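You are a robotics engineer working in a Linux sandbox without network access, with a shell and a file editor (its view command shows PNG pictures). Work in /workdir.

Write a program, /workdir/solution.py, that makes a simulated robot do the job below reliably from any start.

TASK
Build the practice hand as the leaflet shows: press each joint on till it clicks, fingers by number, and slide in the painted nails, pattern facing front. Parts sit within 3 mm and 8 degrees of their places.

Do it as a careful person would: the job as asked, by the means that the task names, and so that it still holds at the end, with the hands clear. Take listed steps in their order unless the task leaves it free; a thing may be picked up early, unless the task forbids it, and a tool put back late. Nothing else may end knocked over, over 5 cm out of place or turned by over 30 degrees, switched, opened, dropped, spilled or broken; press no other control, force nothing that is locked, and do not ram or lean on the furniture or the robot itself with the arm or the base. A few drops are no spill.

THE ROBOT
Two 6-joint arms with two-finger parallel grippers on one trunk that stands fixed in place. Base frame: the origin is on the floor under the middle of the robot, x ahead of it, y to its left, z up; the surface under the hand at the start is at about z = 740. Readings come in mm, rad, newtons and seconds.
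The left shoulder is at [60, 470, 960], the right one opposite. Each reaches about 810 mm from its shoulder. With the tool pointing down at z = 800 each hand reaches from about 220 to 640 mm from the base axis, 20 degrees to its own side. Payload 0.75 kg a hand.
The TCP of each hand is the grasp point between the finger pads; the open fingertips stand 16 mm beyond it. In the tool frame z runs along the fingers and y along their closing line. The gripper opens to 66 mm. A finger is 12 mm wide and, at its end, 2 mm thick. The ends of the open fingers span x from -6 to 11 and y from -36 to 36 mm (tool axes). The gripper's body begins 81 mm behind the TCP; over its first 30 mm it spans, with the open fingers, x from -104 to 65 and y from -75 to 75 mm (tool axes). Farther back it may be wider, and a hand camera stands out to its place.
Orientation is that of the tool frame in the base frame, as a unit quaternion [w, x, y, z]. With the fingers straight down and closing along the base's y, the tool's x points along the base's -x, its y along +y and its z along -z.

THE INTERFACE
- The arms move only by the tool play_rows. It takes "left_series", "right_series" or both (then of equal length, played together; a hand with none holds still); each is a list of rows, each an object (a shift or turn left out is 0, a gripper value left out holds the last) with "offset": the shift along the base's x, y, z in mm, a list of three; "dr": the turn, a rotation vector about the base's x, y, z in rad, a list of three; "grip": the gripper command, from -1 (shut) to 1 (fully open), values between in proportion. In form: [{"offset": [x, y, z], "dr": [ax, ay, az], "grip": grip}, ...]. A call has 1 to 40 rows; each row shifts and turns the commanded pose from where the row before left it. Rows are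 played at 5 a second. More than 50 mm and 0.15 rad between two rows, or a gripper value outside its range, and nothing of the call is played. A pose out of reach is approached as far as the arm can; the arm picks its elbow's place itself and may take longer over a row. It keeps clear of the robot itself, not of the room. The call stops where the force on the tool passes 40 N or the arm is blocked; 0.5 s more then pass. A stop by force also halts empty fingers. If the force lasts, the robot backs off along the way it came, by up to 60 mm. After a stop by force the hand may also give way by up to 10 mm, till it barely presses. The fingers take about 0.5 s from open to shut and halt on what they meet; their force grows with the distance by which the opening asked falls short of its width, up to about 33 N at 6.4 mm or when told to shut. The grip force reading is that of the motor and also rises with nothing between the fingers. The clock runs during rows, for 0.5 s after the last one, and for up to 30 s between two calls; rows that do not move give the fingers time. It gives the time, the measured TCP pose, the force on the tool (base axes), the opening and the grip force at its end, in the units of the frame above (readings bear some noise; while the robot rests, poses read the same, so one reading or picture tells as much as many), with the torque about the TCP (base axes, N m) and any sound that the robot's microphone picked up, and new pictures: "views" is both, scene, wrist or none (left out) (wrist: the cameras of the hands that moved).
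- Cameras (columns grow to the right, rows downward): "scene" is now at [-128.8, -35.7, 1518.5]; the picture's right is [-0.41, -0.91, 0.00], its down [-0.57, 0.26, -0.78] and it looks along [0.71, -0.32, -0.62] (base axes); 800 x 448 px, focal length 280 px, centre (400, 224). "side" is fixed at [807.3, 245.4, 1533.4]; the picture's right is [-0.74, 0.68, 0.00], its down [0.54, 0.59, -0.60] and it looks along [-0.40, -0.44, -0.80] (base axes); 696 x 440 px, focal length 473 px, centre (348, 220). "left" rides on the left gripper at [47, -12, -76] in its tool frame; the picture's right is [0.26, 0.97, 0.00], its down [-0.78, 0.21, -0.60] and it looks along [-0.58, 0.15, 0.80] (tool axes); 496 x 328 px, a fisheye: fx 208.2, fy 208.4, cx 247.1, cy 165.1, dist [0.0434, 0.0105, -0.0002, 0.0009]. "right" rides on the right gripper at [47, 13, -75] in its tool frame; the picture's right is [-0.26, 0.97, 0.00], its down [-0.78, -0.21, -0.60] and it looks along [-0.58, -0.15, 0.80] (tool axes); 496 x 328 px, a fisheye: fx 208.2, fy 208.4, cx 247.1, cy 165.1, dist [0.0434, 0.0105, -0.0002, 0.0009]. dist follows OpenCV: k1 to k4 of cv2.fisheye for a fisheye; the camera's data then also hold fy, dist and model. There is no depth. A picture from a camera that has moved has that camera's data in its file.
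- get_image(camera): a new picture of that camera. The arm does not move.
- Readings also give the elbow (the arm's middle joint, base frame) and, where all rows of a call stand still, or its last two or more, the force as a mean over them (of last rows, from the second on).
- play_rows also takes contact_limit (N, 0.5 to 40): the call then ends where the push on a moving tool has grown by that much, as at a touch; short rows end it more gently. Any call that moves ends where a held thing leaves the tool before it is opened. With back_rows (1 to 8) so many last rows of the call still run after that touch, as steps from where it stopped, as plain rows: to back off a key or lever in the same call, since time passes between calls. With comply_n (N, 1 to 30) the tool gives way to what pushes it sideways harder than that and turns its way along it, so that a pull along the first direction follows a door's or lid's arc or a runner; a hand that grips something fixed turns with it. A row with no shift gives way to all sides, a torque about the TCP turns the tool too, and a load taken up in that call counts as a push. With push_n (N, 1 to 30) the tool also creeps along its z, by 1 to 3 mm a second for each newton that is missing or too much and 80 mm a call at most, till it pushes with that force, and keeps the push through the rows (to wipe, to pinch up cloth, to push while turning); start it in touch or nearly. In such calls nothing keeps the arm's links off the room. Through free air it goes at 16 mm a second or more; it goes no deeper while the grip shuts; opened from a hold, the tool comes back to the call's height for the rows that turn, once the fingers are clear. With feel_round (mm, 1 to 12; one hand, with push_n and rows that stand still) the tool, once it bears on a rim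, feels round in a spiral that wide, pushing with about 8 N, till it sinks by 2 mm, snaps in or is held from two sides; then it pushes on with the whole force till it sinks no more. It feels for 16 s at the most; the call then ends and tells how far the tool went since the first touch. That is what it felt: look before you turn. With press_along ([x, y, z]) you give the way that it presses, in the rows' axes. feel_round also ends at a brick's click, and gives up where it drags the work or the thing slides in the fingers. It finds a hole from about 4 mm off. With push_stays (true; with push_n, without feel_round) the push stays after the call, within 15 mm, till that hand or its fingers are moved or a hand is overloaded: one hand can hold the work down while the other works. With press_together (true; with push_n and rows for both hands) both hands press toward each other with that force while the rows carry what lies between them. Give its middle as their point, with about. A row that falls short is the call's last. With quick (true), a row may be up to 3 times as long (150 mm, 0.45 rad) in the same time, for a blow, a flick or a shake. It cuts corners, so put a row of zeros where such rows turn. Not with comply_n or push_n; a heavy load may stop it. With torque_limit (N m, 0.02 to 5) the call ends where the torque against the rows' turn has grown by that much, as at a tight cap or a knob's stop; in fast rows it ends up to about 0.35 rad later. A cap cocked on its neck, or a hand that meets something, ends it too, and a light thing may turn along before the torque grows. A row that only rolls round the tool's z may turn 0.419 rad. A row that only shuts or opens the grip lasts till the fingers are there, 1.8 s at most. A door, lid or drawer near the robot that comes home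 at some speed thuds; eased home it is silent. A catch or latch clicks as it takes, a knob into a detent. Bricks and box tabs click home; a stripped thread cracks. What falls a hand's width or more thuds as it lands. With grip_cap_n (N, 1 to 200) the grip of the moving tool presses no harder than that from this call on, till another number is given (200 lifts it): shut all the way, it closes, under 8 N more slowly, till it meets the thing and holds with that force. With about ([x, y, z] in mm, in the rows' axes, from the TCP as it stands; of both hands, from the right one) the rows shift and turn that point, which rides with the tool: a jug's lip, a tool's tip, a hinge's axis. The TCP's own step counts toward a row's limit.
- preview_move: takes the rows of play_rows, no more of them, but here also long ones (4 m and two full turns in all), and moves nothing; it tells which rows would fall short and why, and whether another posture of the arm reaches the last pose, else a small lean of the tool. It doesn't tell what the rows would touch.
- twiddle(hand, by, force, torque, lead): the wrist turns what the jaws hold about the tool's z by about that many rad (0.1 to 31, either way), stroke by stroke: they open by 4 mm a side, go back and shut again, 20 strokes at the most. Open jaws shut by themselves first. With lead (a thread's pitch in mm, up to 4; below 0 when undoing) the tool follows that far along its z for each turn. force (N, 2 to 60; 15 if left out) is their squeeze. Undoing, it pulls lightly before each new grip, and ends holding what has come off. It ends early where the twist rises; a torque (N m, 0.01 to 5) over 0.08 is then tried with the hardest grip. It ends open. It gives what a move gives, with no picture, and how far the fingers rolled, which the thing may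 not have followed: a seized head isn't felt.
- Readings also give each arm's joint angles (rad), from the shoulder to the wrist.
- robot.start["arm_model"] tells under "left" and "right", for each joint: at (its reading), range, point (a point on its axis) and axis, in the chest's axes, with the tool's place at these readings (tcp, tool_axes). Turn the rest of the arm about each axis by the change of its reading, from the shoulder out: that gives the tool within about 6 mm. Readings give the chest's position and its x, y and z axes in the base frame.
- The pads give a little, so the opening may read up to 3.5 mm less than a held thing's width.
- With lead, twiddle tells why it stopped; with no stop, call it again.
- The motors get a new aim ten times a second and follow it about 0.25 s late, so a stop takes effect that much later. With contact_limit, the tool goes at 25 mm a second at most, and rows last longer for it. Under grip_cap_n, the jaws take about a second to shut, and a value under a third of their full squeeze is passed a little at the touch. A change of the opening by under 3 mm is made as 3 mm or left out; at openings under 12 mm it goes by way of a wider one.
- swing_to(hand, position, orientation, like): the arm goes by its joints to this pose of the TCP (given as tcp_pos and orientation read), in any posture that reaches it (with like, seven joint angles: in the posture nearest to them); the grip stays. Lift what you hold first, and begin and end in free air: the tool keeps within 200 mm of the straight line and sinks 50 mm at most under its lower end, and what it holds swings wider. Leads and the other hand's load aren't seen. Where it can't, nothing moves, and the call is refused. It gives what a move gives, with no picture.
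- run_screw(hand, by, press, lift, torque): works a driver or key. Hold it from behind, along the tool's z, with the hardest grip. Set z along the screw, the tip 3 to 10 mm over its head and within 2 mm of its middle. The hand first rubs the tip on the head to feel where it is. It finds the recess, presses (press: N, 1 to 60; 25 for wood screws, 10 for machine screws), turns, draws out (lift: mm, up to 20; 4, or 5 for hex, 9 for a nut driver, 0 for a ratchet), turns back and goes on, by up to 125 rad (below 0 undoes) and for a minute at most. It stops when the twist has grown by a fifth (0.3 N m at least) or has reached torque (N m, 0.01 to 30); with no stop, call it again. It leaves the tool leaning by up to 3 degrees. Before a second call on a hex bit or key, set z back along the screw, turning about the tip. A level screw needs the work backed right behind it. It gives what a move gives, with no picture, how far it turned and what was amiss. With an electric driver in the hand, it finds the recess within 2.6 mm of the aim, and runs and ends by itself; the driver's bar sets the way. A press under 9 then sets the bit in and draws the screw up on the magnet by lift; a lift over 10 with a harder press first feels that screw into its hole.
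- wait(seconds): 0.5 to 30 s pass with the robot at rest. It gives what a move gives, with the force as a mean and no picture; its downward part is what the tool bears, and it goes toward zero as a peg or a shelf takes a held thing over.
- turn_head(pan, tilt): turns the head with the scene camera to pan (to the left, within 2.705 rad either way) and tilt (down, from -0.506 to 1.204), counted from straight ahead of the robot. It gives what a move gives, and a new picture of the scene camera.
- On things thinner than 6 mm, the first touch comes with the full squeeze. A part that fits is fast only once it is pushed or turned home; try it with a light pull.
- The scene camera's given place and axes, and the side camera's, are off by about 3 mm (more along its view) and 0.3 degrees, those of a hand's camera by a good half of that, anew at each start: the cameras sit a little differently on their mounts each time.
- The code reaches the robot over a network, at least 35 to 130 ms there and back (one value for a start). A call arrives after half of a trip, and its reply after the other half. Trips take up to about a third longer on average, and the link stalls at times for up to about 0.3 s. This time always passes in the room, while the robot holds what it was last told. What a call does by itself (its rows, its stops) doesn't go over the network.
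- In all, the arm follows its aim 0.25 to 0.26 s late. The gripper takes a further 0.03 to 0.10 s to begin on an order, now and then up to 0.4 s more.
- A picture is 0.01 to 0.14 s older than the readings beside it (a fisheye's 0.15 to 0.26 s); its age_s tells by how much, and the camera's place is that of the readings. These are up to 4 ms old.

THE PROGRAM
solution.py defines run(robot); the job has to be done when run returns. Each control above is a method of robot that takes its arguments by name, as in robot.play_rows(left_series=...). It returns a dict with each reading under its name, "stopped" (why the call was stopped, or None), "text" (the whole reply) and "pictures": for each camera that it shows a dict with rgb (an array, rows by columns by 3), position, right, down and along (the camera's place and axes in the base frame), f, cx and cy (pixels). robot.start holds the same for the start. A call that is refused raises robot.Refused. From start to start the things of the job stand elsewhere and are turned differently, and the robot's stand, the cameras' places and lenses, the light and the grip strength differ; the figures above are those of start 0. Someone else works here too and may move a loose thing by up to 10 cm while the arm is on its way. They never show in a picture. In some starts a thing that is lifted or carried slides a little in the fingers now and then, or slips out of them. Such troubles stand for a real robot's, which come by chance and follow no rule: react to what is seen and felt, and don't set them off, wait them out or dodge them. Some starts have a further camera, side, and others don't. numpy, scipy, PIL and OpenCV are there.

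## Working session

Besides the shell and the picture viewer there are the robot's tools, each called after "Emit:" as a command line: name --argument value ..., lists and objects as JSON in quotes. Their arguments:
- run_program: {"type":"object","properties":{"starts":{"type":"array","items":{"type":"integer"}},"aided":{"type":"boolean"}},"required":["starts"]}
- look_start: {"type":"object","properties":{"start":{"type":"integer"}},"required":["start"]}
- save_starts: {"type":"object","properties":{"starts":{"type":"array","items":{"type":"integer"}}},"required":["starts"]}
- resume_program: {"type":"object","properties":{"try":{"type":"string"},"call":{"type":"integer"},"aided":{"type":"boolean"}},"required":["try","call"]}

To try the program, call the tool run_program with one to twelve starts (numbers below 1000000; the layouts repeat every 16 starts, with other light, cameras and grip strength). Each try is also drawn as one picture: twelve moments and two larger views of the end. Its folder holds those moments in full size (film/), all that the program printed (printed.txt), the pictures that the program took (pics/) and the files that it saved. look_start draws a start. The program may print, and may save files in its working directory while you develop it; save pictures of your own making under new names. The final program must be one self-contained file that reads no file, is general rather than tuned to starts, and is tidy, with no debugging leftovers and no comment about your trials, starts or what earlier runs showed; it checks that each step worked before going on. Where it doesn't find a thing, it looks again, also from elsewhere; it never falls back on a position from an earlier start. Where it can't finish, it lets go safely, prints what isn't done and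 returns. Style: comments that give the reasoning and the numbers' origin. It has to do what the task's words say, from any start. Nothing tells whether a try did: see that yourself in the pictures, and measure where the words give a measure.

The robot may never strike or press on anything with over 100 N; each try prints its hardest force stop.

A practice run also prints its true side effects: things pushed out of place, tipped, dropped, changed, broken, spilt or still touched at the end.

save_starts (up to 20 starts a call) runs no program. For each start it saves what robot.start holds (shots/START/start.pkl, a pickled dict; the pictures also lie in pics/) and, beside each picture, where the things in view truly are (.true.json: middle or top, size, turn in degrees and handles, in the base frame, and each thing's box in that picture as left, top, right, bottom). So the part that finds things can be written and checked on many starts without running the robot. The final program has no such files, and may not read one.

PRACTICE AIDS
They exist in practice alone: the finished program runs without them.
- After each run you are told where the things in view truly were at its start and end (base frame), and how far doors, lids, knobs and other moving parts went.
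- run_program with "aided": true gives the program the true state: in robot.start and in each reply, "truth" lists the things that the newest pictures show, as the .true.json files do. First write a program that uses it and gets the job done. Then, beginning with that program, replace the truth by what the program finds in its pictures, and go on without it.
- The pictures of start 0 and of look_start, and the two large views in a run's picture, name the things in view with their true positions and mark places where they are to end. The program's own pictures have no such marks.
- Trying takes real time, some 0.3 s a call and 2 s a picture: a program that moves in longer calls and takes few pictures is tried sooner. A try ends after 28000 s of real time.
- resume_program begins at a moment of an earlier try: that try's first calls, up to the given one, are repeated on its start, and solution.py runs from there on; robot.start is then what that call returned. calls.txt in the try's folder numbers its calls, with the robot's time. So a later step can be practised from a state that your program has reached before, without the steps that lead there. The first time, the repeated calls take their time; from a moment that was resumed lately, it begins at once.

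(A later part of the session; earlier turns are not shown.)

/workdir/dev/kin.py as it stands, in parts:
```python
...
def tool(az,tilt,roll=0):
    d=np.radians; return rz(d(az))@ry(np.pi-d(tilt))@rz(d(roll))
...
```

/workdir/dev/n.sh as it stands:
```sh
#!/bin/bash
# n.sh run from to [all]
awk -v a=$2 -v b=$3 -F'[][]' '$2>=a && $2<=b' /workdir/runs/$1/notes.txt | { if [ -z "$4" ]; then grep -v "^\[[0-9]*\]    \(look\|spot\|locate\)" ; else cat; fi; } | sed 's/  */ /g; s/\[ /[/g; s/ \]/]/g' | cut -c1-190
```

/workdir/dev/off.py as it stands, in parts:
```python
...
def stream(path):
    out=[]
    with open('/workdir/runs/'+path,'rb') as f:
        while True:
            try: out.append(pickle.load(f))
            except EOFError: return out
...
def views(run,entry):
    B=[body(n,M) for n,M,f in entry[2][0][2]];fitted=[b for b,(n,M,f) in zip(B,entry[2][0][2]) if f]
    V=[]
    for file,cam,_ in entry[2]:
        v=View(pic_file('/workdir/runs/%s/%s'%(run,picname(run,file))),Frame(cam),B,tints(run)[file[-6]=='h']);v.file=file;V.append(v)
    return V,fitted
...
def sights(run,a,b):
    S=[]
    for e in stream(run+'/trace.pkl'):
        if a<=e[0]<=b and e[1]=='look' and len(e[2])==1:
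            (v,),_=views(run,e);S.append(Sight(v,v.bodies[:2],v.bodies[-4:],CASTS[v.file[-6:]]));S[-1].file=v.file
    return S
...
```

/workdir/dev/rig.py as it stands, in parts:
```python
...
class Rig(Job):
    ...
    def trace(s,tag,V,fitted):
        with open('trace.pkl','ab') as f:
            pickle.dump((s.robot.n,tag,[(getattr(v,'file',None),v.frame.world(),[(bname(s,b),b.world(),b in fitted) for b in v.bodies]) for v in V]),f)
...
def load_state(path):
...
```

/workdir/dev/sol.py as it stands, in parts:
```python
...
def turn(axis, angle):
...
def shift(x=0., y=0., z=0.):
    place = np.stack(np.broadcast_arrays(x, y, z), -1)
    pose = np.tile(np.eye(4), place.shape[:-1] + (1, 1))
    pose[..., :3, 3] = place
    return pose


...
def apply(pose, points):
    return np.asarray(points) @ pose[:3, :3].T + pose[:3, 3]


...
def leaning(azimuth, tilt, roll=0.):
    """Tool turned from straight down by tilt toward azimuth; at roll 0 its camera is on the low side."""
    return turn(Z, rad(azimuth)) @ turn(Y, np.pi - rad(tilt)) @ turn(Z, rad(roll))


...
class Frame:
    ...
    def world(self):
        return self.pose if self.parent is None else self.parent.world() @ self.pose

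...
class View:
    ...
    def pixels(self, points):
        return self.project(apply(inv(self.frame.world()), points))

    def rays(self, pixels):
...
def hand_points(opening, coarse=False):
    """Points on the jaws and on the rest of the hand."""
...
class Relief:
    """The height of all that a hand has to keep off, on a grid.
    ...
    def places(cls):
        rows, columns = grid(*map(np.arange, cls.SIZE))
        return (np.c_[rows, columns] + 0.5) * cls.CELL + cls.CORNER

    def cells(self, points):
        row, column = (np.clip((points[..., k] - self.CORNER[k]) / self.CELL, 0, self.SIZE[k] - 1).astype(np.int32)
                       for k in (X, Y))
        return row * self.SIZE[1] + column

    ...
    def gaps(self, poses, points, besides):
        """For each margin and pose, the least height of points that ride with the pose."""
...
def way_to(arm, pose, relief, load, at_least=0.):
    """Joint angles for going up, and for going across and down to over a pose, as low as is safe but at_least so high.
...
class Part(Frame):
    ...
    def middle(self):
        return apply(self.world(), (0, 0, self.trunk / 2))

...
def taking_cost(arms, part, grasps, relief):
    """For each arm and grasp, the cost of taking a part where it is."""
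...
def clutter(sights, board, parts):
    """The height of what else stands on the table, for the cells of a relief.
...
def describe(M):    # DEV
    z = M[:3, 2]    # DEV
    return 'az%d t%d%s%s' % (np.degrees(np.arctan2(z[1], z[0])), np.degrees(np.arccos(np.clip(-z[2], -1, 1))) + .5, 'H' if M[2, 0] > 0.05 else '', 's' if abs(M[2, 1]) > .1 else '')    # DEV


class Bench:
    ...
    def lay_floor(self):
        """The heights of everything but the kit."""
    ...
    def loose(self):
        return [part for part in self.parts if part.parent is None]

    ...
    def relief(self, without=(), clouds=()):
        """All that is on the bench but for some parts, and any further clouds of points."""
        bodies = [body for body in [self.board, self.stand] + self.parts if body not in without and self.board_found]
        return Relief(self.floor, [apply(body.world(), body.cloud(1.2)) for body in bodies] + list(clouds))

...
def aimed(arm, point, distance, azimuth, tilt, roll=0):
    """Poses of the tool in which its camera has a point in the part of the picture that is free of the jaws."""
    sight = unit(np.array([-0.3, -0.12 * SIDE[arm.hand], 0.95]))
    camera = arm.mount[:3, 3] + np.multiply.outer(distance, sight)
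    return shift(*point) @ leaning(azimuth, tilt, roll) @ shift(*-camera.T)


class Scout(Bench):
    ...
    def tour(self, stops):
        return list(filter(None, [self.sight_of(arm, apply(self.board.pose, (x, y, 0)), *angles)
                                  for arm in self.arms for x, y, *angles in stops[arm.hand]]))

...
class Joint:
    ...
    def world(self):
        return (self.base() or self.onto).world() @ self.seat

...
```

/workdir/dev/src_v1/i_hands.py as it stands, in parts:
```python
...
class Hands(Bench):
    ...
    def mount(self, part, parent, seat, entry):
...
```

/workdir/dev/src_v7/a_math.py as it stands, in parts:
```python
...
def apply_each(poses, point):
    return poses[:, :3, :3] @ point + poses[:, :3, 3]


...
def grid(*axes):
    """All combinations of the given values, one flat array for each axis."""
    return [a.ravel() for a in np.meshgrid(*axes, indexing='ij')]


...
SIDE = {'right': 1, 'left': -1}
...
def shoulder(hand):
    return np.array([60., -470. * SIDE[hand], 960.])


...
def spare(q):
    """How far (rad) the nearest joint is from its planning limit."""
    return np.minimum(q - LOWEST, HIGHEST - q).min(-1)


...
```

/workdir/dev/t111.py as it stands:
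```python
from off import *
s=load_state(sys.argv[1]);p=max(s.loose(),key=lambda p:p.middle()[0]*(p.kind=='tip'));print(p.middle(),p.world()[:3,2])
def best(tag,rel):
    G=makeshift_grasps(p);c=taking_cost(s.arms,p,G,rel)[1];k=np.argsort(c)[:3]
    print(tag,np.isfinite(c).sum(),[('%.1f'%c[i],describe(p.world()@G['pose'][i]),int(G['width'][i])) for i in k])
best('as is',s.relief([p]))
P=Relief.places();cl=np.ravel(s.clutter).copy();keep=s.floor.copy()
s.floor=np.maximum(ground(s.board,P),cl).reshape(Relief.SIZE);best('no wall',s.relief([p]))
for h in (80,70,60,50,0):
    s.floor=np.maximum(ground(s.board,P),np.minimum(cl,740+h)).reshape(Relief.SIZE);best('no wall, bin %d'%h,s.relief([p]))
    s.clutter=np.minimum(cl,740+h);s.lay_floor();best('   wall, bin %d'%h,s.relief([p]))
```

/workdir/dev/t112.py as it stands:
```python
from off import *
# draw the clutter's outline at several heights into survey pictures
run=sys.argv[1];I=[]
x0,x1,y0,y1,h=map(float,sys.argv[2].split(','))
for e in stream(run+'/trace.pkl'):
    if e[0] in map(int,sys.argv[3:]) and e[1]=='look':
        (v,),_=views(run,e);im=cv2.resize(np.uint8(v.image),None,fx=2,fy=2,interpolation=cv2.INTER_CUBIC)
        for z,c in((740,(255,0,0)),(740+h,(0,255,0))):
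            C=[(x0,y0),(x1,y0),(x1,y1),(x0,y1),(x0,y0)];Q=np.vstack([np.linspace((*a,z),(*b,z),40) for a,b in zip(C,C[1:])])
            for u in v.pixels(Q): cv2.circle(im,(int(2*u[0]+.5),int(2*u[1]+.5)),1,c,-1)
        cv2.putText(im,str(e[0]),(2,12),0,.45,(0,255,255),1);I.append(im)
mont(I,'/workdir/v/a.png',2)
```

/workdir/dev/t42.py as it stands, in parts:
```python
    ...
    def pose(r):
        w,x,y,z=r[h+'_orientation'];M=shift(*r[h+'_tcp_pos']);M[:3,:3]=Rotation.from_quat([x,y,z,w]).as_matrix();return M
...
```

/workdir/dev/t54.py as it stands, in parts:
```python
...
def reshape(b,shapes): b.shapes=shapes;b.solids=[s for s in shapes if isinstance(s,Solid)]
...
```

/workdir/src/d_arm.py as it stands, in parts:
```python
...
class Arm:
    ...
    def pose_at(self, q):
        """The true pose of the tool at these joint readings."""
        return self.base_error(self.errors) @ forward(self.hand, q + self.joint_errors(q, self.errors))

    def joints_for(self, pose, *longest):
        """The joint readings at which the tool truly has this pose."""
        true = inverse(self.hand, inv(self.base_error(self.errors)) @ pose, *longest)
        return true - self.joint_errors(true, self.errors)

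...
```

```bash
cd /workdir/dev; sed -i 's/rel)\[1\]/rel)[0]/' t111.py; python t111.py 058_start58/s1074.pkl; python t112.py 058_start58 560,760,-560,-395,70 9 13 17 39
```

```text
[ 706.9  -341.3   749.29] [ 0.34  0.94 -0.08]
as is 2 [('9.5', 'az-33 t41Hs', 35), ('10.5', 'az-33 t41Hs', 35), ('inf', 'az0 t32s', 35)]
no wall 2 [('9.5', 'az-33 t41Hs', 35), ('10.5', 'az-33 t41Hs', 35), ('inf', 'az0 t32s', 35)]
no wall, bin 80 2 [('9.5', 'az-33 t41Hs', 35), ('10.5', 'az-33 t41Hs', 35), ('inf', 'az0 t32s', 35)]
   wall, bin 80 2 [('9.5', 'az-33 t41Hs', 35), ('10.5', 'az-33 t41Hs', 35), ('inf', 'az0 t32s', 35)]
no wall, bin 70 16 [('8.3', 'az-20 t30', 35), ('8.4', 'az-20 t30H', 35), ('8.6', 'az-20 t30', 35)]
   wall, bin 70 16 [('8.3', 'az-20 t30', 35), ('8.4', 'az-20 t30H', 35), ('8.6', 'az-20 t30', 35)]
no wall, bin 60 30 [('2.3', 'az-20 t30', 35), ('2.4', 'az-20 t30H', 35), ('2.6', 'az-20 t30', 35)]
   wall, bin 60 30 [('2.3', 'az-20 t30', 35), ('2.4', 'az-20 t30H', 35), ('2.6', 'az-20 t30', 35)]
no wall, bin 50 45 [('2.1', 'az-20 t30H', 35), ('2.3', 'az-20 t30', 35), ('2.4', 'az-20 t30H', 35)]
   wall, bin 50 45 [('2.1', 'az-20 t30H', 35), ('2.3', 'az-20 t30', 35), ('2.4', 'az-20 t30H', 35)]
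no wall, bin 0 388 [('1.1', 'az39 t40H', 27), ('1.1', 'az39 t50', 27), ('1.1', 'az39 t40', 27)]
   wall, bin 0 386 [('1.1', 'az39 t40H', 27), ('1.1', 'az39 t50', 27), ('1.1', 'az39 t40', 27)]
```

View /workdir/v/a.png

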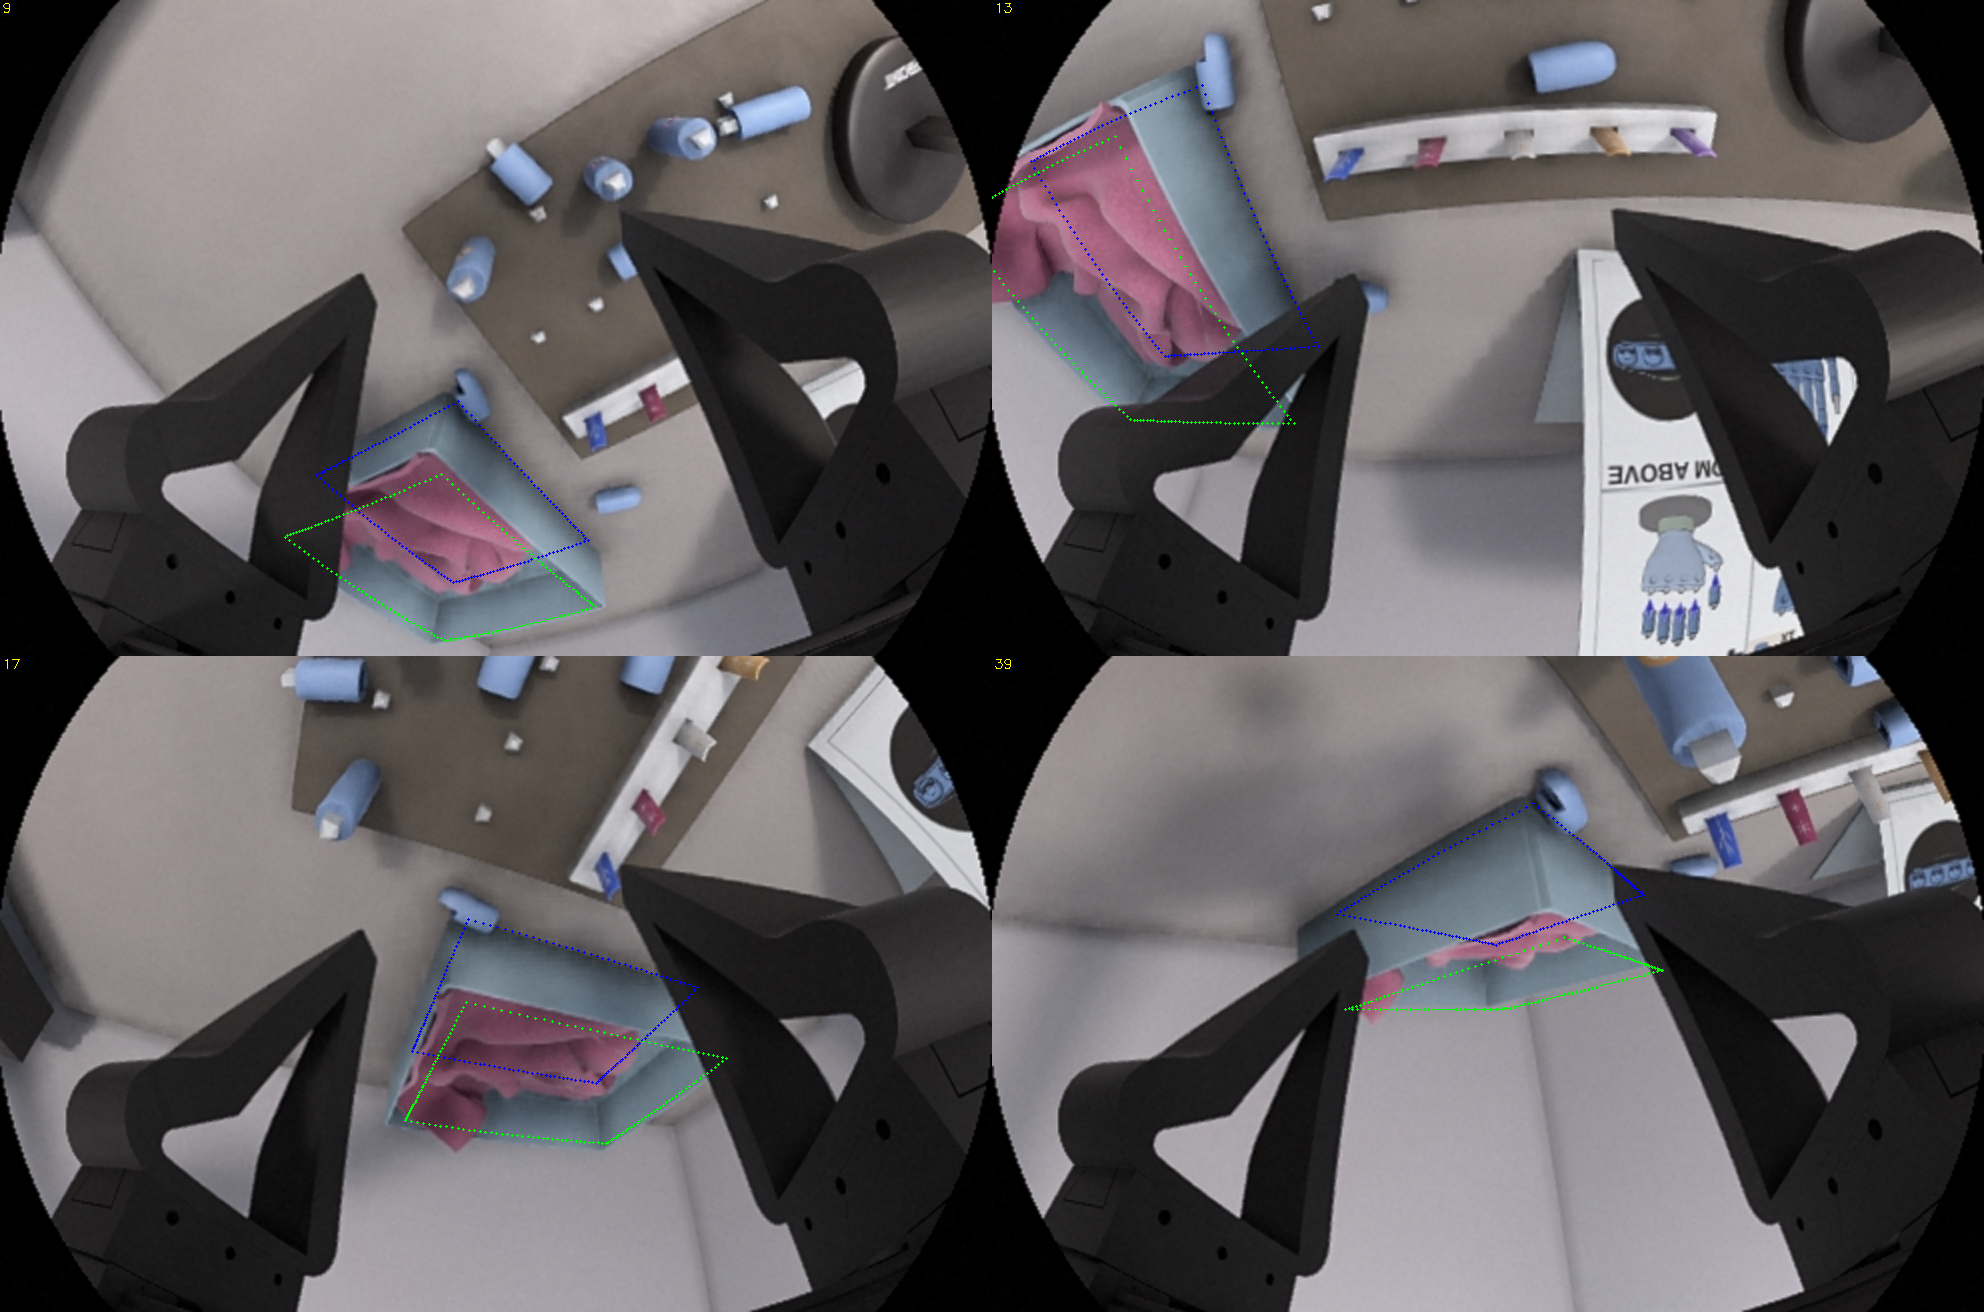

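```bash
cd /workdir/dev; cat > t113.py <<'E'
from off import *
for run in sys.argv[1:]:
    f=sorted(x for x in os.listdir('/workdir/runs/'+run) if x.startswith('s0') and x.endswith('pkl'))[0]
    s=load_state(run+'/'+f);r=Relief(np.reshape(s.clutter,Relief.SIZE))
    E=[e for e in stream(run+'/trace.pkl') if e[1]=='look' and e[0]<=s.call]
    print(run,[np.round(e[2][0][1][:3,3]).tolist() for e in E[-2:]])
    for y in (-390,-410,-440): print('   ',y,[int(r.tops[0].ravel()[r.cells(np.array([x,y]))]-740) for x in range(540,780,20)])
E
python t113.py 058_start58 058_start45 057_start41 057_start42 056_start67 055_start39 052_start32
```

```text
058_start58 [[395.0, -324.0, 855.0], [366.0, 261.0, 823.0]]
    -390 [0, 0, 96, 96, 90, 90, 84, 84, 84, 96, 96, 84]
    -410 [0, 96, 96, 96, 90, 90, 84, 84, 84, 96, 96, 84]
    -440 [96, 96, 96, 96, 90, 90, 90, 84, 84, 78, 78, 72]
058_start45 [[388.0, -324.0, 858.0], [354.0, 257.0, 819.0]]
    -390 [102, 102, 102, 96, 96, 90, 90, 108, 108, 102, 96, 84]
    -410 [102, 102, 102, 96, 96, 90, 90, 108, 108, 102, 96, 84]
    -440 [102, 102, 96, 96, 96, 90, 90, 84, 84, 84, 78, 78]
057_start41 [[396.0, -325.0, 858.0], [356.0, 258.0, 819.0]]
    -390 [0, 102, 102, 96, 96, 90, 90, 84, 84, 96, 96, 84]
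    -410 [0, 102, 102, 96, 96, 90, 90, 84, 84, 96, 96, 84]
    -440 [0, 102, 102, 96, 96, 90, 90, 84, 84, 84, 78, 78]
057_start42 [[388.0, -320.0, 858.0], [367.0, 264.0, 821.0]]
    -390 [0, 96, 96, 96, 90, 90, 90, 84, 102, 102, 96, 84]
    -410 [102, 102, 96, 96, 90, 90, 90, 84, 84, 90, 90, 84]
    -440 [102, 102, 96, 96, 90, 90, 90, 84, 84, 78, 78, 72]
056_start67 [[392.0, -328.0, 857.0], [360.0, 254.0, 824.0]]
    -390 [0, 0, 0, 0, 0, 84, 84, 90, 102, 102, 96, 84]
    -410 [102, 102, 96, 96, 90, 90, 90, 90, 102, 102, 96, 84]
    -440 [102, 102, 96, 96, 90, 90, 90, 84, 84, 78, 78, 72]
055_start39 [[391.0, -325.0, 856.0], [354.0, 260.0, 819.0]]
    -390 [96, 96, 96, 96, 90, 90, 90, 84, 84, 90, 90, 84]
    -410 [102, 102, 96, 96, 96, 90, 90, 84, 84, 90, 90, 84]
    -440 [102, 102, 96, 96, 90, 90, 90, 84, 84, 78, 78, 72]
052_start32 [[436.0, -312.0, 820.0], [353.0, 227.0, 820.0]]
    -390 [0, 0, 0, 0, 0, 0, 0, 0, 0, 0, 0, 0]
    -410 [0, 0, 0, 0, 0, 0, 0, 0, 0, 0, 0, 0]
    -440 [78, 78, 78, 78, 78, 108, 108, 108, 108, 108, 96, 84]
```

```bash
cd /workdir/dev; cat > t114.py <<'E'
from off import *
s=load_state(sys.argv[1]);rel=s.relief()
for arm,point in ((s.arms[0],np.array([620,-420,790.])),(s.arms[1],np.array([560,330,790.]))):
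  ahead=np.degrees(np.arctan2(*(point-shoulder(arm.hand))[1::-1]));print(arm.hand,ahead)
  for dist in (150,190,230,270):
    for roll in (0,180):
      az,tilt=grid(np.arange(-75,76,15),np.arange(30,110,5))
      T=aimed(arm,point,dist+0*az,ahead+SIDE[arm.hand]*az,tilt,roll)
      sp=spare(arm.joints_for(T));cl=rel.gaps(T,np.vstack(hand_points(OPEN,True)),[13])[0];cz=apply_each(T,arm.mount[:3,3])[:,2]
      print(' d',dist,'roll',roll,' '.join('%d:%s'%(a,'%d(t%d)'%(cz[m].min()-740,tilt[m][cz[m].argmin()]) if m.any() else '-') for a in np.arange(-75,76,15) for m in [(az==a)&(sp>.1)&(cl>15)]))
E
python t114.py 058_start58/s0042.pkl; sed -n '/^def leaning/,/^$/p;/^def spare/,/^$/p;/^LOWEST/,+2p' ../src/a_math.py
```

```text
right 5.10216525235819
 d 150 roll 0 -75:- -60:- -45:- -30:- -15:- 0:- 15:- 30:- 45:- 60:- 75:-
 d 150 roll 180 -75:- -60:- -45:- -30:- -15:- 0:- 15:- 30:- 45:- 60:- 75:-
 d 190 roll 0 -75:106(t55) -60:90(t60) -45:74(t65) -30:164(t35) -15:164(t35) 0:177(t30) 15:164(t35) 30:164(t35) 45:- 60:- 75:-
 d 190 roll 180 -75:177(t65) -60:209(t50) -45:209(t50) -30:209(t50) -15:229(t35) 0:- 15:209(t50) 30:234(t30) 45:- 60:- 75:-
 d 230 roll 0 -75:137(t50) -60:99(t60) -45:99(t60) -30:79(t65) -15:118(t55) 0:204(t30) 15:118(t55) 30:204(t30) 45:- 60:- 75:-
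 d 230 roll 180 -75:204(t65) -60:218(t60) -45:172(t75) -30:189(t70) -15:231(t55) 0:- 15:242(t50) 30:- 45:- 60:- 75:-
 d 270 roll 0 -75:193(t40) -60:84(t65) -45:107(t60) -30:84(t65) -15:107(t60) 0:213(t35) 15:130(t55) 30:- 45:- 60:- 75:-
 d 270 roll 180 -75:213(t70) -60:213(t70) -45:173(t80) -30:194(t75) -15:247(t60) 0:- 15:297(t40) 30:- 45:- 60:- 75:-
left -15.642246457208728
 d 150 roll 0 -75:69(t65) -60:69(t65) -45:43(t75) -30:69(t65) -15:- 0:- 15:- 30:- 45:- 60:- 75:-
 d 150 roll 180 -75:168(t55) -60:159(t60) -45:150(t65) -30:150(t65) -15:- 0:- 15:- 30:- 45:- 60:- 75:-
 d 190 roll 0 -75:58(t70) -60:41(t75) -45:74(t65) -30:74(t65) -15:122(t50) 0:- 15:- 30:90(t60) 45:151(t40) 60:177(t30) 75:-
 d 190 roll 180 -75:177(t65) -60:164(t70) -45:177(t65) -30:177(t65) -15:234(t30) 0:- 15:199(t55) 30:209(t50) 45:224(t40) 60:224(t40) 75:224(t40)
 d 230 roll 0 -75:79(t65) -60:39(t75) -45:79(t65) -30:99(t60) -15:118(t55) 0:- 15:204(t30) 30:155(t45) 45:188(t35) 60:204(t30) 75:204(t30)
 d 230 roll 180 -75:172(t75) -60:172(t75) -45:189(t70) -30:231(t55) -15:231(t55) 0:- 15:218(t60) 30:252(t45) 45:267(t35) 60:267(t35) 75:267(t35)
 d 270 roll 0 -75:84(t65) -60:38(t75) -45:107(t60) -30:130(t55) -15:130(t55) 0:231(t30) 15:152(t50) 30:193(t40) 45:231(t30) 60:- 75:-
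 d 270 roll 180 -75:173(t80) -60:173(t80) -45:247(t60) -30:247(t60) -15:247(t60) 0:- 15:247(t60) 30:297(t40) 45:305(t35) 60:311(t30) 75:305(t35)
def leaning(azimuth, tilt, roll=0.):
    """Tool turned from straight down by tilt toward azimuth; at roll 0 its camera is on the low side."""
    return turn(Z, rad(azimuth)) @ turn(Y, np.pi - rad(tilt)) @ turn(Z, rad(roll))

LOWEST = np.array([-1.5, -1.5, ELBOW_KINK + 0.3, -2.4, 0.3, -2.85])
HIGHEST = np.array([2.2, 1.19, 2.8, 2.4, 2.1, 2.85])

def spare(q):
    """How far (rad) the nearest joint is from its planning limit."""
    return np.minimum(q - LOWEST, HIGHEST - q).min(-1)
```

```bash
cd /workdir/dev; cat > t115.py <<'E'
from off import *
run='058_start58';V={e[0]:views(run,e)[0][0] for e in stream(run+'/trace.pkl') if e[0] in(9,13,17,39) and e[1]=='look'}
def tri(obs):
    A=np.zeros((3,3));b=np.zeros(3)
    for n,u in obs.items():
        M=V[n].frame.world();d=M[:3,:3]@V[n].rays(np.array([u])/2.-.25)[0];P=np.eye(3)-np.outer(d,d);A+=P;b+=P@M[:3,3]
    p=np.linalg.solve(A,b);return p,[np.round(V[n].pixels(p[None])[0]*2-u) for n,u in obs.items()]
print(tri({9:(432,455),13:(130,97),17:(452,336),39:(556,256)}))
print(tri({9:(602,605),39:(668,316)}))
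print(tri({9:(440,640),17:(607,490),39:(510,352)}))
E
python t115.py
```

```text
(array([ 549.95, -395.64,  800.85]), [array([-0., -3.]), array([-4.,  9.]), array([-4., -6.]), array([0., 2.])])
(array([ 766.59, -395.27,  808.22]), [array([-4.,  2.]), array([ 3., -3.])])
(array([ 768.49, -572.67,  806.23]), [array([0., 1.]), array([-2., -2.]), array([-1., -1.])])
```

```bash
cd /workdir/dev; sed -n 1,60p t17.py | grep -n 'def true_parts' -A22; cat > t116.py <<'E'
from off import *
s=load_state('058_start58/s1074.pkl');p=max(s.loose(),key=lambda p:p.middle()[0]*(p.kind=='tip'))
P=Relief.places();cl=np.ravel(s.clutter).copy()
def family(part,askews,pitches,leans,rooms=(9,5)):
    by=grid(askews,(part.length/2,),(-4,0,4));across=grid((0,-15,15,-30,30,-45,45),np.linspace(7,part.trunk-7,4),(0,))
    askew,along,aside=np.hstack([across,by])
    k,flip,pitch,lean,room=grid(np.arange(len(askew)),(0,180),pitches,leans,rooms)
    askew,along,aside=rad(askew[k]),along[k],aside[k];pose=part.world();heading=np.arctan2(pose[Y,Z],pose[X,Z])
    tools=(shift(*(pose[:3,3]+np.outer(along,pose[:3,Z])).T)@turn(Z,heading+askew+rad(flip))@turn(X,rad(lean))@shift(x=aside)@leaning(0,pitch)@shift(-PAD_MIDDLE,0,-13))
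    sine,cosine=np.abs(np.sin(askew)),np.cos(askew)+1e-3
    g=np.zeros(len(k),GRASP);g['pose']=inv(pose)@tools;g['width']=np.round(np.minimum((18+10*sine)/cosine,part.length*sine+18*cosine));g['opening']=g['width']+room
    g['makeshift']=0.1+sine+np.abs(aside)/8+(9-room)/4+np.abs(lean)/40+np.abs(along-part.trunk/2)/40+(pitch/100)**2
    return g,np.c_[np.degrees(askew),flip,pitch,lean,aside,room]
p.pose=shift(704,-343,749)@turn(Z,rad(162))@turn(X,rad(90))@shift(z=-p.trunk/2);print(p.pose[:3,2])
for tag,c in (('est',cl),('78/-388',np.where((P[:,0]>542)&(P[:,1]<-388),818,740)),('72/-392',np.where((P[:,0]>546)&(P[:,1]<-392),812,740)),('true',np.where((P[:,0]>550)&(P[:,1]<-396),805,740))):
    s.clutter=c;s.lay_floor();rel=s.relief([p])
    for name,a in (('old',((-70,70,90),np.arange(-60,61,10),(0,-12,12))),('fine',((-60,-70,-80,60,70,80,90),np.arange(-60,61,5),(0,-6,6,-12,12,-17,17)))):
        G,info=family(p,*a);c=taking_cost(s.arms[:1],p,G,rel)[0];k=np.argsort(c)[:3]
        print(tag,name,np.isfinite(c).sum(),[('%.1f'%c[i],describe(p.world()@G['pose'][i]),info[i].astype(int).tolist()) for i in k])
E
python t116.py
```

```text
4:def true_parts(st):
5-    P=[];N={53:2,57:4,44:5,62:3,37:1};col={-158:4,-198:3,-238:1,-278:5,-318:2}
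6-    for t in truth_of(st):
7-        k=t['name'].split()[-1];c=t['centre'];L=t['size'][2]
8-        kind={'cuff':'cuff','palm':'palm','fingertip':'tip','finger':'finger','thumb':'finger','nail':'nail'}.get(k)
9-        if not kind: continue
10-        n=N[int(L)] if kind=='finger' else col[int(c[1])+(50 if st%16==0 else 0)] if kind=='nail' else 0
11-        M=shift(*c)@turn(Z,rad(t['yaw']))@turn(X,rad(t['tilt']))@shift(15.6 if kind=='palm' else 0,0,-L/2)
12-        P.append(Part(kind,n));P[-1].pose=M
13-    return P
14-PL=Relief.places()
15-def floor_map(B,far):
16-    loc=apply(inv(B),np.c_[PL,0*PL[:,0]]);f=np.where((np.abs(loc[:,0])<300)&(np.abs(loc[:,1])<105),748.,740.)
17-    f=np.maximum(f,740+2*(loc[:,1]-far));f[PL[:,0]<175]=893;f[(PL[:,0]>555)&(PL[:,1]<-405)]=np.maximum(810,f[(PL[:,0]>555)&(PL[:,1]<-405)]);f[PL[:,1]<-590]=1500
18-    return f.reshape(Relief.SIZE)
19-CL={}
20-def cloud(b):
21-    k=getattr(b,'name',id(b))
22-    if k not in CL: CL[k]=np.vstack([s.cloud(1.2) for s in b.solids if s.radius<250])
23-    return apply(b.world(),CL[k])
24-def seats(B):
25-    cuff=B@shift(z=16.4);palm=cuff@shift(z=22);S=[('cuff',0,cuff),('palm',0,palm)]
26-    S+=[('finger',n,palm@shift(*PALM_SEAT[n])) for n in range(1,6)]
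[0.31 0.95 0.  ]
est old 2 [('9.8', 'az-31 t41Hs', [90, 0, -40, 12, 0, 5]), ('10.2', 'az-31 t41Hs', [90, 0, -40, 12, 4, 5]), ('inf', 'az1 t32s', [90, 180, 30, 12, 4, 9])]
est fine 12 [('6.1', 'az-35 t40Hs', [80, 0, -40, 6, 4, 9]), ('7.1', 'az-35 t40Hs', [80, 0, -40, 6, 4, 5]), ('8.8', 'az-35 t40Hs', [80, 0, -40, 6, 0, 9])]
78/-388 old 2 [('9.8', 'az-31 t41Hs', [90, 0, -40, 12, 0, 5]), ('10.2', 'az-31 t41Hs', [90, 0, -40, 12, 4, 5]), ('inf', 'az1 t32s', [90, 180, 30, 12, 4, 9])]
78/-388 fine 93 [('3.1', 'az-27 t35H', [80, 0, -35, 0, 0, 9]), ('3.2', 'az-28 t35', [80, 180, 35, 0, 0, 9]), ('3.4', 'az-27 t30H', [80, 0, -30, 0, 0, 9])]
72/-392 old 16 [('5.9', 'az12 t23s', [-29, 0, 20, -12, 0, 9]), ('6.9', 'az12 t23s', [-29, 0, 20, -12, 0, 5]), ('8.2', 'az-18 t30H', [90, 0, -30, 0, 4, 9])]
72/-392 fine 240 [('2.7', 'az-27 t30H', [80, 0, -30, 0, 0, 9]), ('2.9', 'az-19 t35Hs', [80, 0, -35, -6, 0, 9]), ('2.9', 'az-20 t26Hs', [-80, 180, -25, 6, 0, 9])]
true old 46 [('3.0', 'az-18 t30', [90, 180, 30, 0, 0, 9]), ('3.2', 'az-18 t30H', [90, 0, -30, 0, 4, 9]), ('3.3', 'az-18 t30', [90, 180, 30, 0, -4, 9])]
true fine 392 [('2.1', 'az-7 t25', [-80, 0, 25, 0, 0, 9]), ('2.2', 'az-8 t25H', [-80, 180, -25, 0, 0, 9]), ('2.3', 'az-18 t31Hs', [-80, 180, -30, 6, 0, 9])]
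```

```bash
cd /workdir/dev; cat > t117.py <<'E'
from off import *
for run in sys.argv[1:]:
    f=sorted(x for x in os.listdir('/workdir/runs/'+run) if x.startswith('s0') and x.endswith('pkl'))[0]
    s=load_state(run+'/'+f);S=sights(run,0,s.call)
    s.clutter=clutter(S[:-2],s.board,s.parts);s.lay_floor()
    out=[]
    def travel(arm,T,*a):
        arm.q=PARKED.copy();arm.tool.pose=arm.pose_at(PARKED);way_to(arm,T,s.relief(),np.zeros((0,3)));out.append('%s %s'%(np.round(apply(T,arm.mount[:3,3])-[0,0,740]),describe(T)))
    s.travel=travel;s.look=lambda *a:0;s.sight=lambda *a:0
    for stop in ((390,20,-30,55,0),(380,80,-30,55,0),(380,100,-30,55,0),(380,120,-30,60,0),(380,80,-50,55,0),(380,120,-50,60,0),(400,150,-15,60,0)):
        s.tour({'right':(stop,),'left':()});print(run,stop,out[-1:]);out.clear()
E
python t117.py 058_start58 052_start32 057_start41
```

```text
058_start58 (390, 20, -30, 55, 0) ['[ 397. -323.  113.] az-26 t45']
058_start58 (380, 80, -30, 55, 0) ['[ 448. -311.   95.] az-25 t50']
058_start58 (380, 100, -30, 55, 0) ['[ 458. -305.   57.] az-25 t60']
058_start58 (380, 120, -30, 60, 0) ['[ 445. -284.   66.] az-25 t60']
058_start58 (380, 80, -50, 55, 0) ['[ 499. -257.   95.] az-45 t50']
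058_start58 (380, 120, -50, 60, 0) ['[ 539. -256.   95.] az-45 t50']
058_start58 (400, 150, -15, 60, 0) ['[ 531. -249.   88.] az-42 t55']
052_start32 (390, 20, -30, 55, 0) ['[ 435. -308.   77.] az-46 t55']
052_start32 (380, 80, -30, 55, 0) ['[ 450. -341.   77.] az-30 t55']
052_start32 (380, 100, -30, 55, 0) ['[ 440. -318.   88.] az-30 t55']
052_start32 (380, 120, -30, 60, 0) ['[ 460. -318.   88.] az-30 t55']
052_start32 (380, 80, -50, 55, 0) ['[ 511. -296.   95.] az-50 t50']
052_start32 (380, 120, -50, 60, 0) ['[ 547. -290.   77.] az-50 t55']
052_start32 (400, 150, -15, 60, 0) ['[ 544. -286.   88.] az-47 t55']
057_start41 (390, 20, -30, 55, 0) ['[ 399. -324.  113.] az-26 t45']
057_start41 (380, 80, -30, 55, 0) ['[ 444. -309.   77.] az-25 t55']
057_start41 (380, 100, -30, 55, 0) ['[ 432. -287.   89.] az-25 t55']
057_start41 (380, 120, -30, 60, 0) ['[ 447. -284.   66.] az-26 t60']
057_start41 (380, 80, -50, 55, 0) ['[ 500. -258.   95.] az-45 t50']
057_start41 (380, 120, -50, 60, 0) ['[ 541. -257.   95.] az-46 t50']
057_start41 (400, 150, -15, 60, 0) ['[ 533. -250.   89.] az-43 t55']
```

```bash
cd /workdir; dev/n.sh 058_start58 0 42 all | grep 'spot\|found' | cut -c1-150;  dev/n.sh 058_start58 170 380 all | grep 'spot\|found\|TROU' | cut -c1-150; echo; dev/n.sh 057_start42 0 42 all | grep 'spot\|found' | cut -c1-150
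```

```text
[36] spot [486. 156.] cuff 540 0.91
[36] found cuff [485.9 155. 758.6]
[36] spot [592. 124.] palm 1234 0.85
[36] found palm [592.2 124.1 790.2]
[36] spot [496. -138.] finger 2 213 0.84, finger 5 162 0.68, finger 4 141 0.72, finger 1 139 0.75
[36] spot [528. 88.] tip 342 0.91, finger 1 269 0.76, finger 5 199 0.64
[36] spot [578. -214.] tip 216 0.95, finger 1 66 0.62, finger 5 42 0.58
[36] spot [524. -240.] tip 224 0.96, finger 1 70 0.60, finger 5 41 0.55
[36] spot [560. -386.] finger 1 44 0.60, tip -44 0.44, finger 5 -84 0.32, finger 4 -91 0.34
[36] spot [708. -342.] tip 90 0.83, finger 5 22 0.50, finger 1 13 0.53
[36] spot [456. -272.] finger 1 159 0.84, tip 110 0.72, finger 5 61 0.61
[36] spot [478. -316.] finger 3 337 0.92, finger 4 108 0.72, finger 2 -98 0.45, finger 5 -107 0.40
[36] spot [478. -198.] finger 4 423 0.96, finger 3 163 0.79, finger 2 72 0.75, finger 5 -41 0.47
[36] spot [480. -238.] finger 5 342 0.96, finger 1 226 0.74, tip -124 0.55
[36] found finger 2 [494.6 -139.1 756.3] lying
[36] found tip [528.5 88.8 756.5] lying
[36] found tip [577.8 -211.4 757.1] lying
[36] found tip [524.5 -238.8 757.1] lying
[36] found finger 1 [557. -379.7 751.] lying
[36] found tip [706.2 -340.9 750.] lying
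[36] found tip [451.9 -272.9 756.4] lying
[36] found finger 3 [478.4 -317.3 774.4]
[36] found finger 4 [478.7 -197.1 771.8]
[36] found finger 5 [478.5 -237.2 765.4]
[177] TROUBLE the finger 1 is not where it was
[187] spot [788. -422.] finger 1 -61 0.22
[187] spot [552. -380.] finger 1 -32 0.40
[187] spot [790. -84.] finger 1 4 0.48
[187] spot [790. 48.] finger 1 9 0.52
[187] spot [792. -66.] finger 1 -3 0.39
[187] spot [750. -426.] finger 1 -87 0.16
[220] spot [554. -380.] finger 1 3 0.51
[220] spot [766. -430.] finger 1 -129 0.12
[220] spot [566. -388.] finger 1 -134 0.28
[248] spot [554. -380.] finger 1 14 0.53
[248] spot [566. -388.] finger 1 -134 0.28
[248] TROUBLE the finger 1 was not found
[284] spot [558. -386.] finger 1 -105 0.27
[312] spot [558. -382.] finger 1 49 0.61
[312] found finger 1 [556.7 -379.6 751.4] lying
[320] TROUBLE the finger 1 is not where it was
[380] spot [496. -136.] finger 2 216 0.85, tip 120 0.78, finger 1 51 0.59
[380] spot [708. -342.] tip 219 0.89, finger 1 46 0.57
[380] spot [580. -214.] tip 258 0.94, finger 1 143 0.68, finger 2 60 0.54
[380] spot [528. 88.] tip 237 0.88, finger 1 143 0.64
[380] spot [524. -240.] tip 296 0.98, finger 1 156 0.69, finger 2 -41 0.47
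[380] spot [456. -272.] finger 1 227 0.90
[380] spot [558. -382.] tip 96 0.72, finger 1 -4 0.49
[380] found finger 2 [494.9 -138.9 756.] lying
[380] found tip [707.2 -341.5 748.7] lying
[380] found tip [578.3 -211.3 756.8] lying
[380] found tip [528.1 88. 757.5] lying
[380] found tip [524.7 -238.7 756.8] lying
[380] found finger 1 [455.2 -272.1 756.4] lying
[380] found tip [553.2 -379.3 749.3] lying

[36] spot [486. 164.] cuff 619 0.91
[36] found cuff [485.3 163.2 758.6]
[36] spot [592. 132.] palm 1365 0.86
[36] found palm [591.7 132.1 790.2]
[36] spot [494. -130.] finger 2 241 0.87, finger 4 160 0.74, finger 5 152 0.67, finger 3 136 0.70
[36] spot [528. 96.] tip 369 0.93, finger 1 265 0.75, finger 5 204 0.64
[36] spot [578. -206.] tip 189 0.92, finger 1 57 0.62, finger 5 30 0.56
[36] spot [524. -232.] tip 224 0.96, finger 1 74 0.63, finger 5 21 0.53, finger 2 -49 0.40
[36] spot [706. -334.] tip 140 0.92, finger 5 53 0.54, finger 1 21 0.56
[36] spot [558. -376.] finger 1 49 0.61, tip 48 0.61, finger 4 -104 0.35, finger 2 -104 0.35
[36] spot [454. -264.] finger 1 184 0.83, tip 160 0.74, finger 5 96 0.62
[36] spot [478. -308.] finger 3 361 0.94, finger 4 156 0.74, finger 2 -91 0.45, finger 5 -108 0.40
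[36] spot [478. -188.] finger 4 400 0.94, finger 3 150 0.76, finger 2 50 0.72, finger 5 -65 0.45
[36] spot [478. -228.] finger 5 352 0.95, finger 1 238 0.75, tip -119 0.55
[36] found finger 2 [493.4 -130.9 756.2] lying
[36] found tip [527.8 96.9 756.6] lying
[36] found tip [576.4 -203.3 756.9] lying
[36] found tip [523.1 -230.5 756.8] lying
[36] found tip [704.9 -333.4 749.2] lying
[36] found tip [552.6 -370.6 751.2] lying
[36] found finger 1 [453.6 -263.9 757.] lying
[36] found finger 3 [476.8 -308.8 774.4]
[36] found finger 4 [477.3 -188.8 771.8]
[36] found finger 5 [477.1 -228.9 765.4]
```

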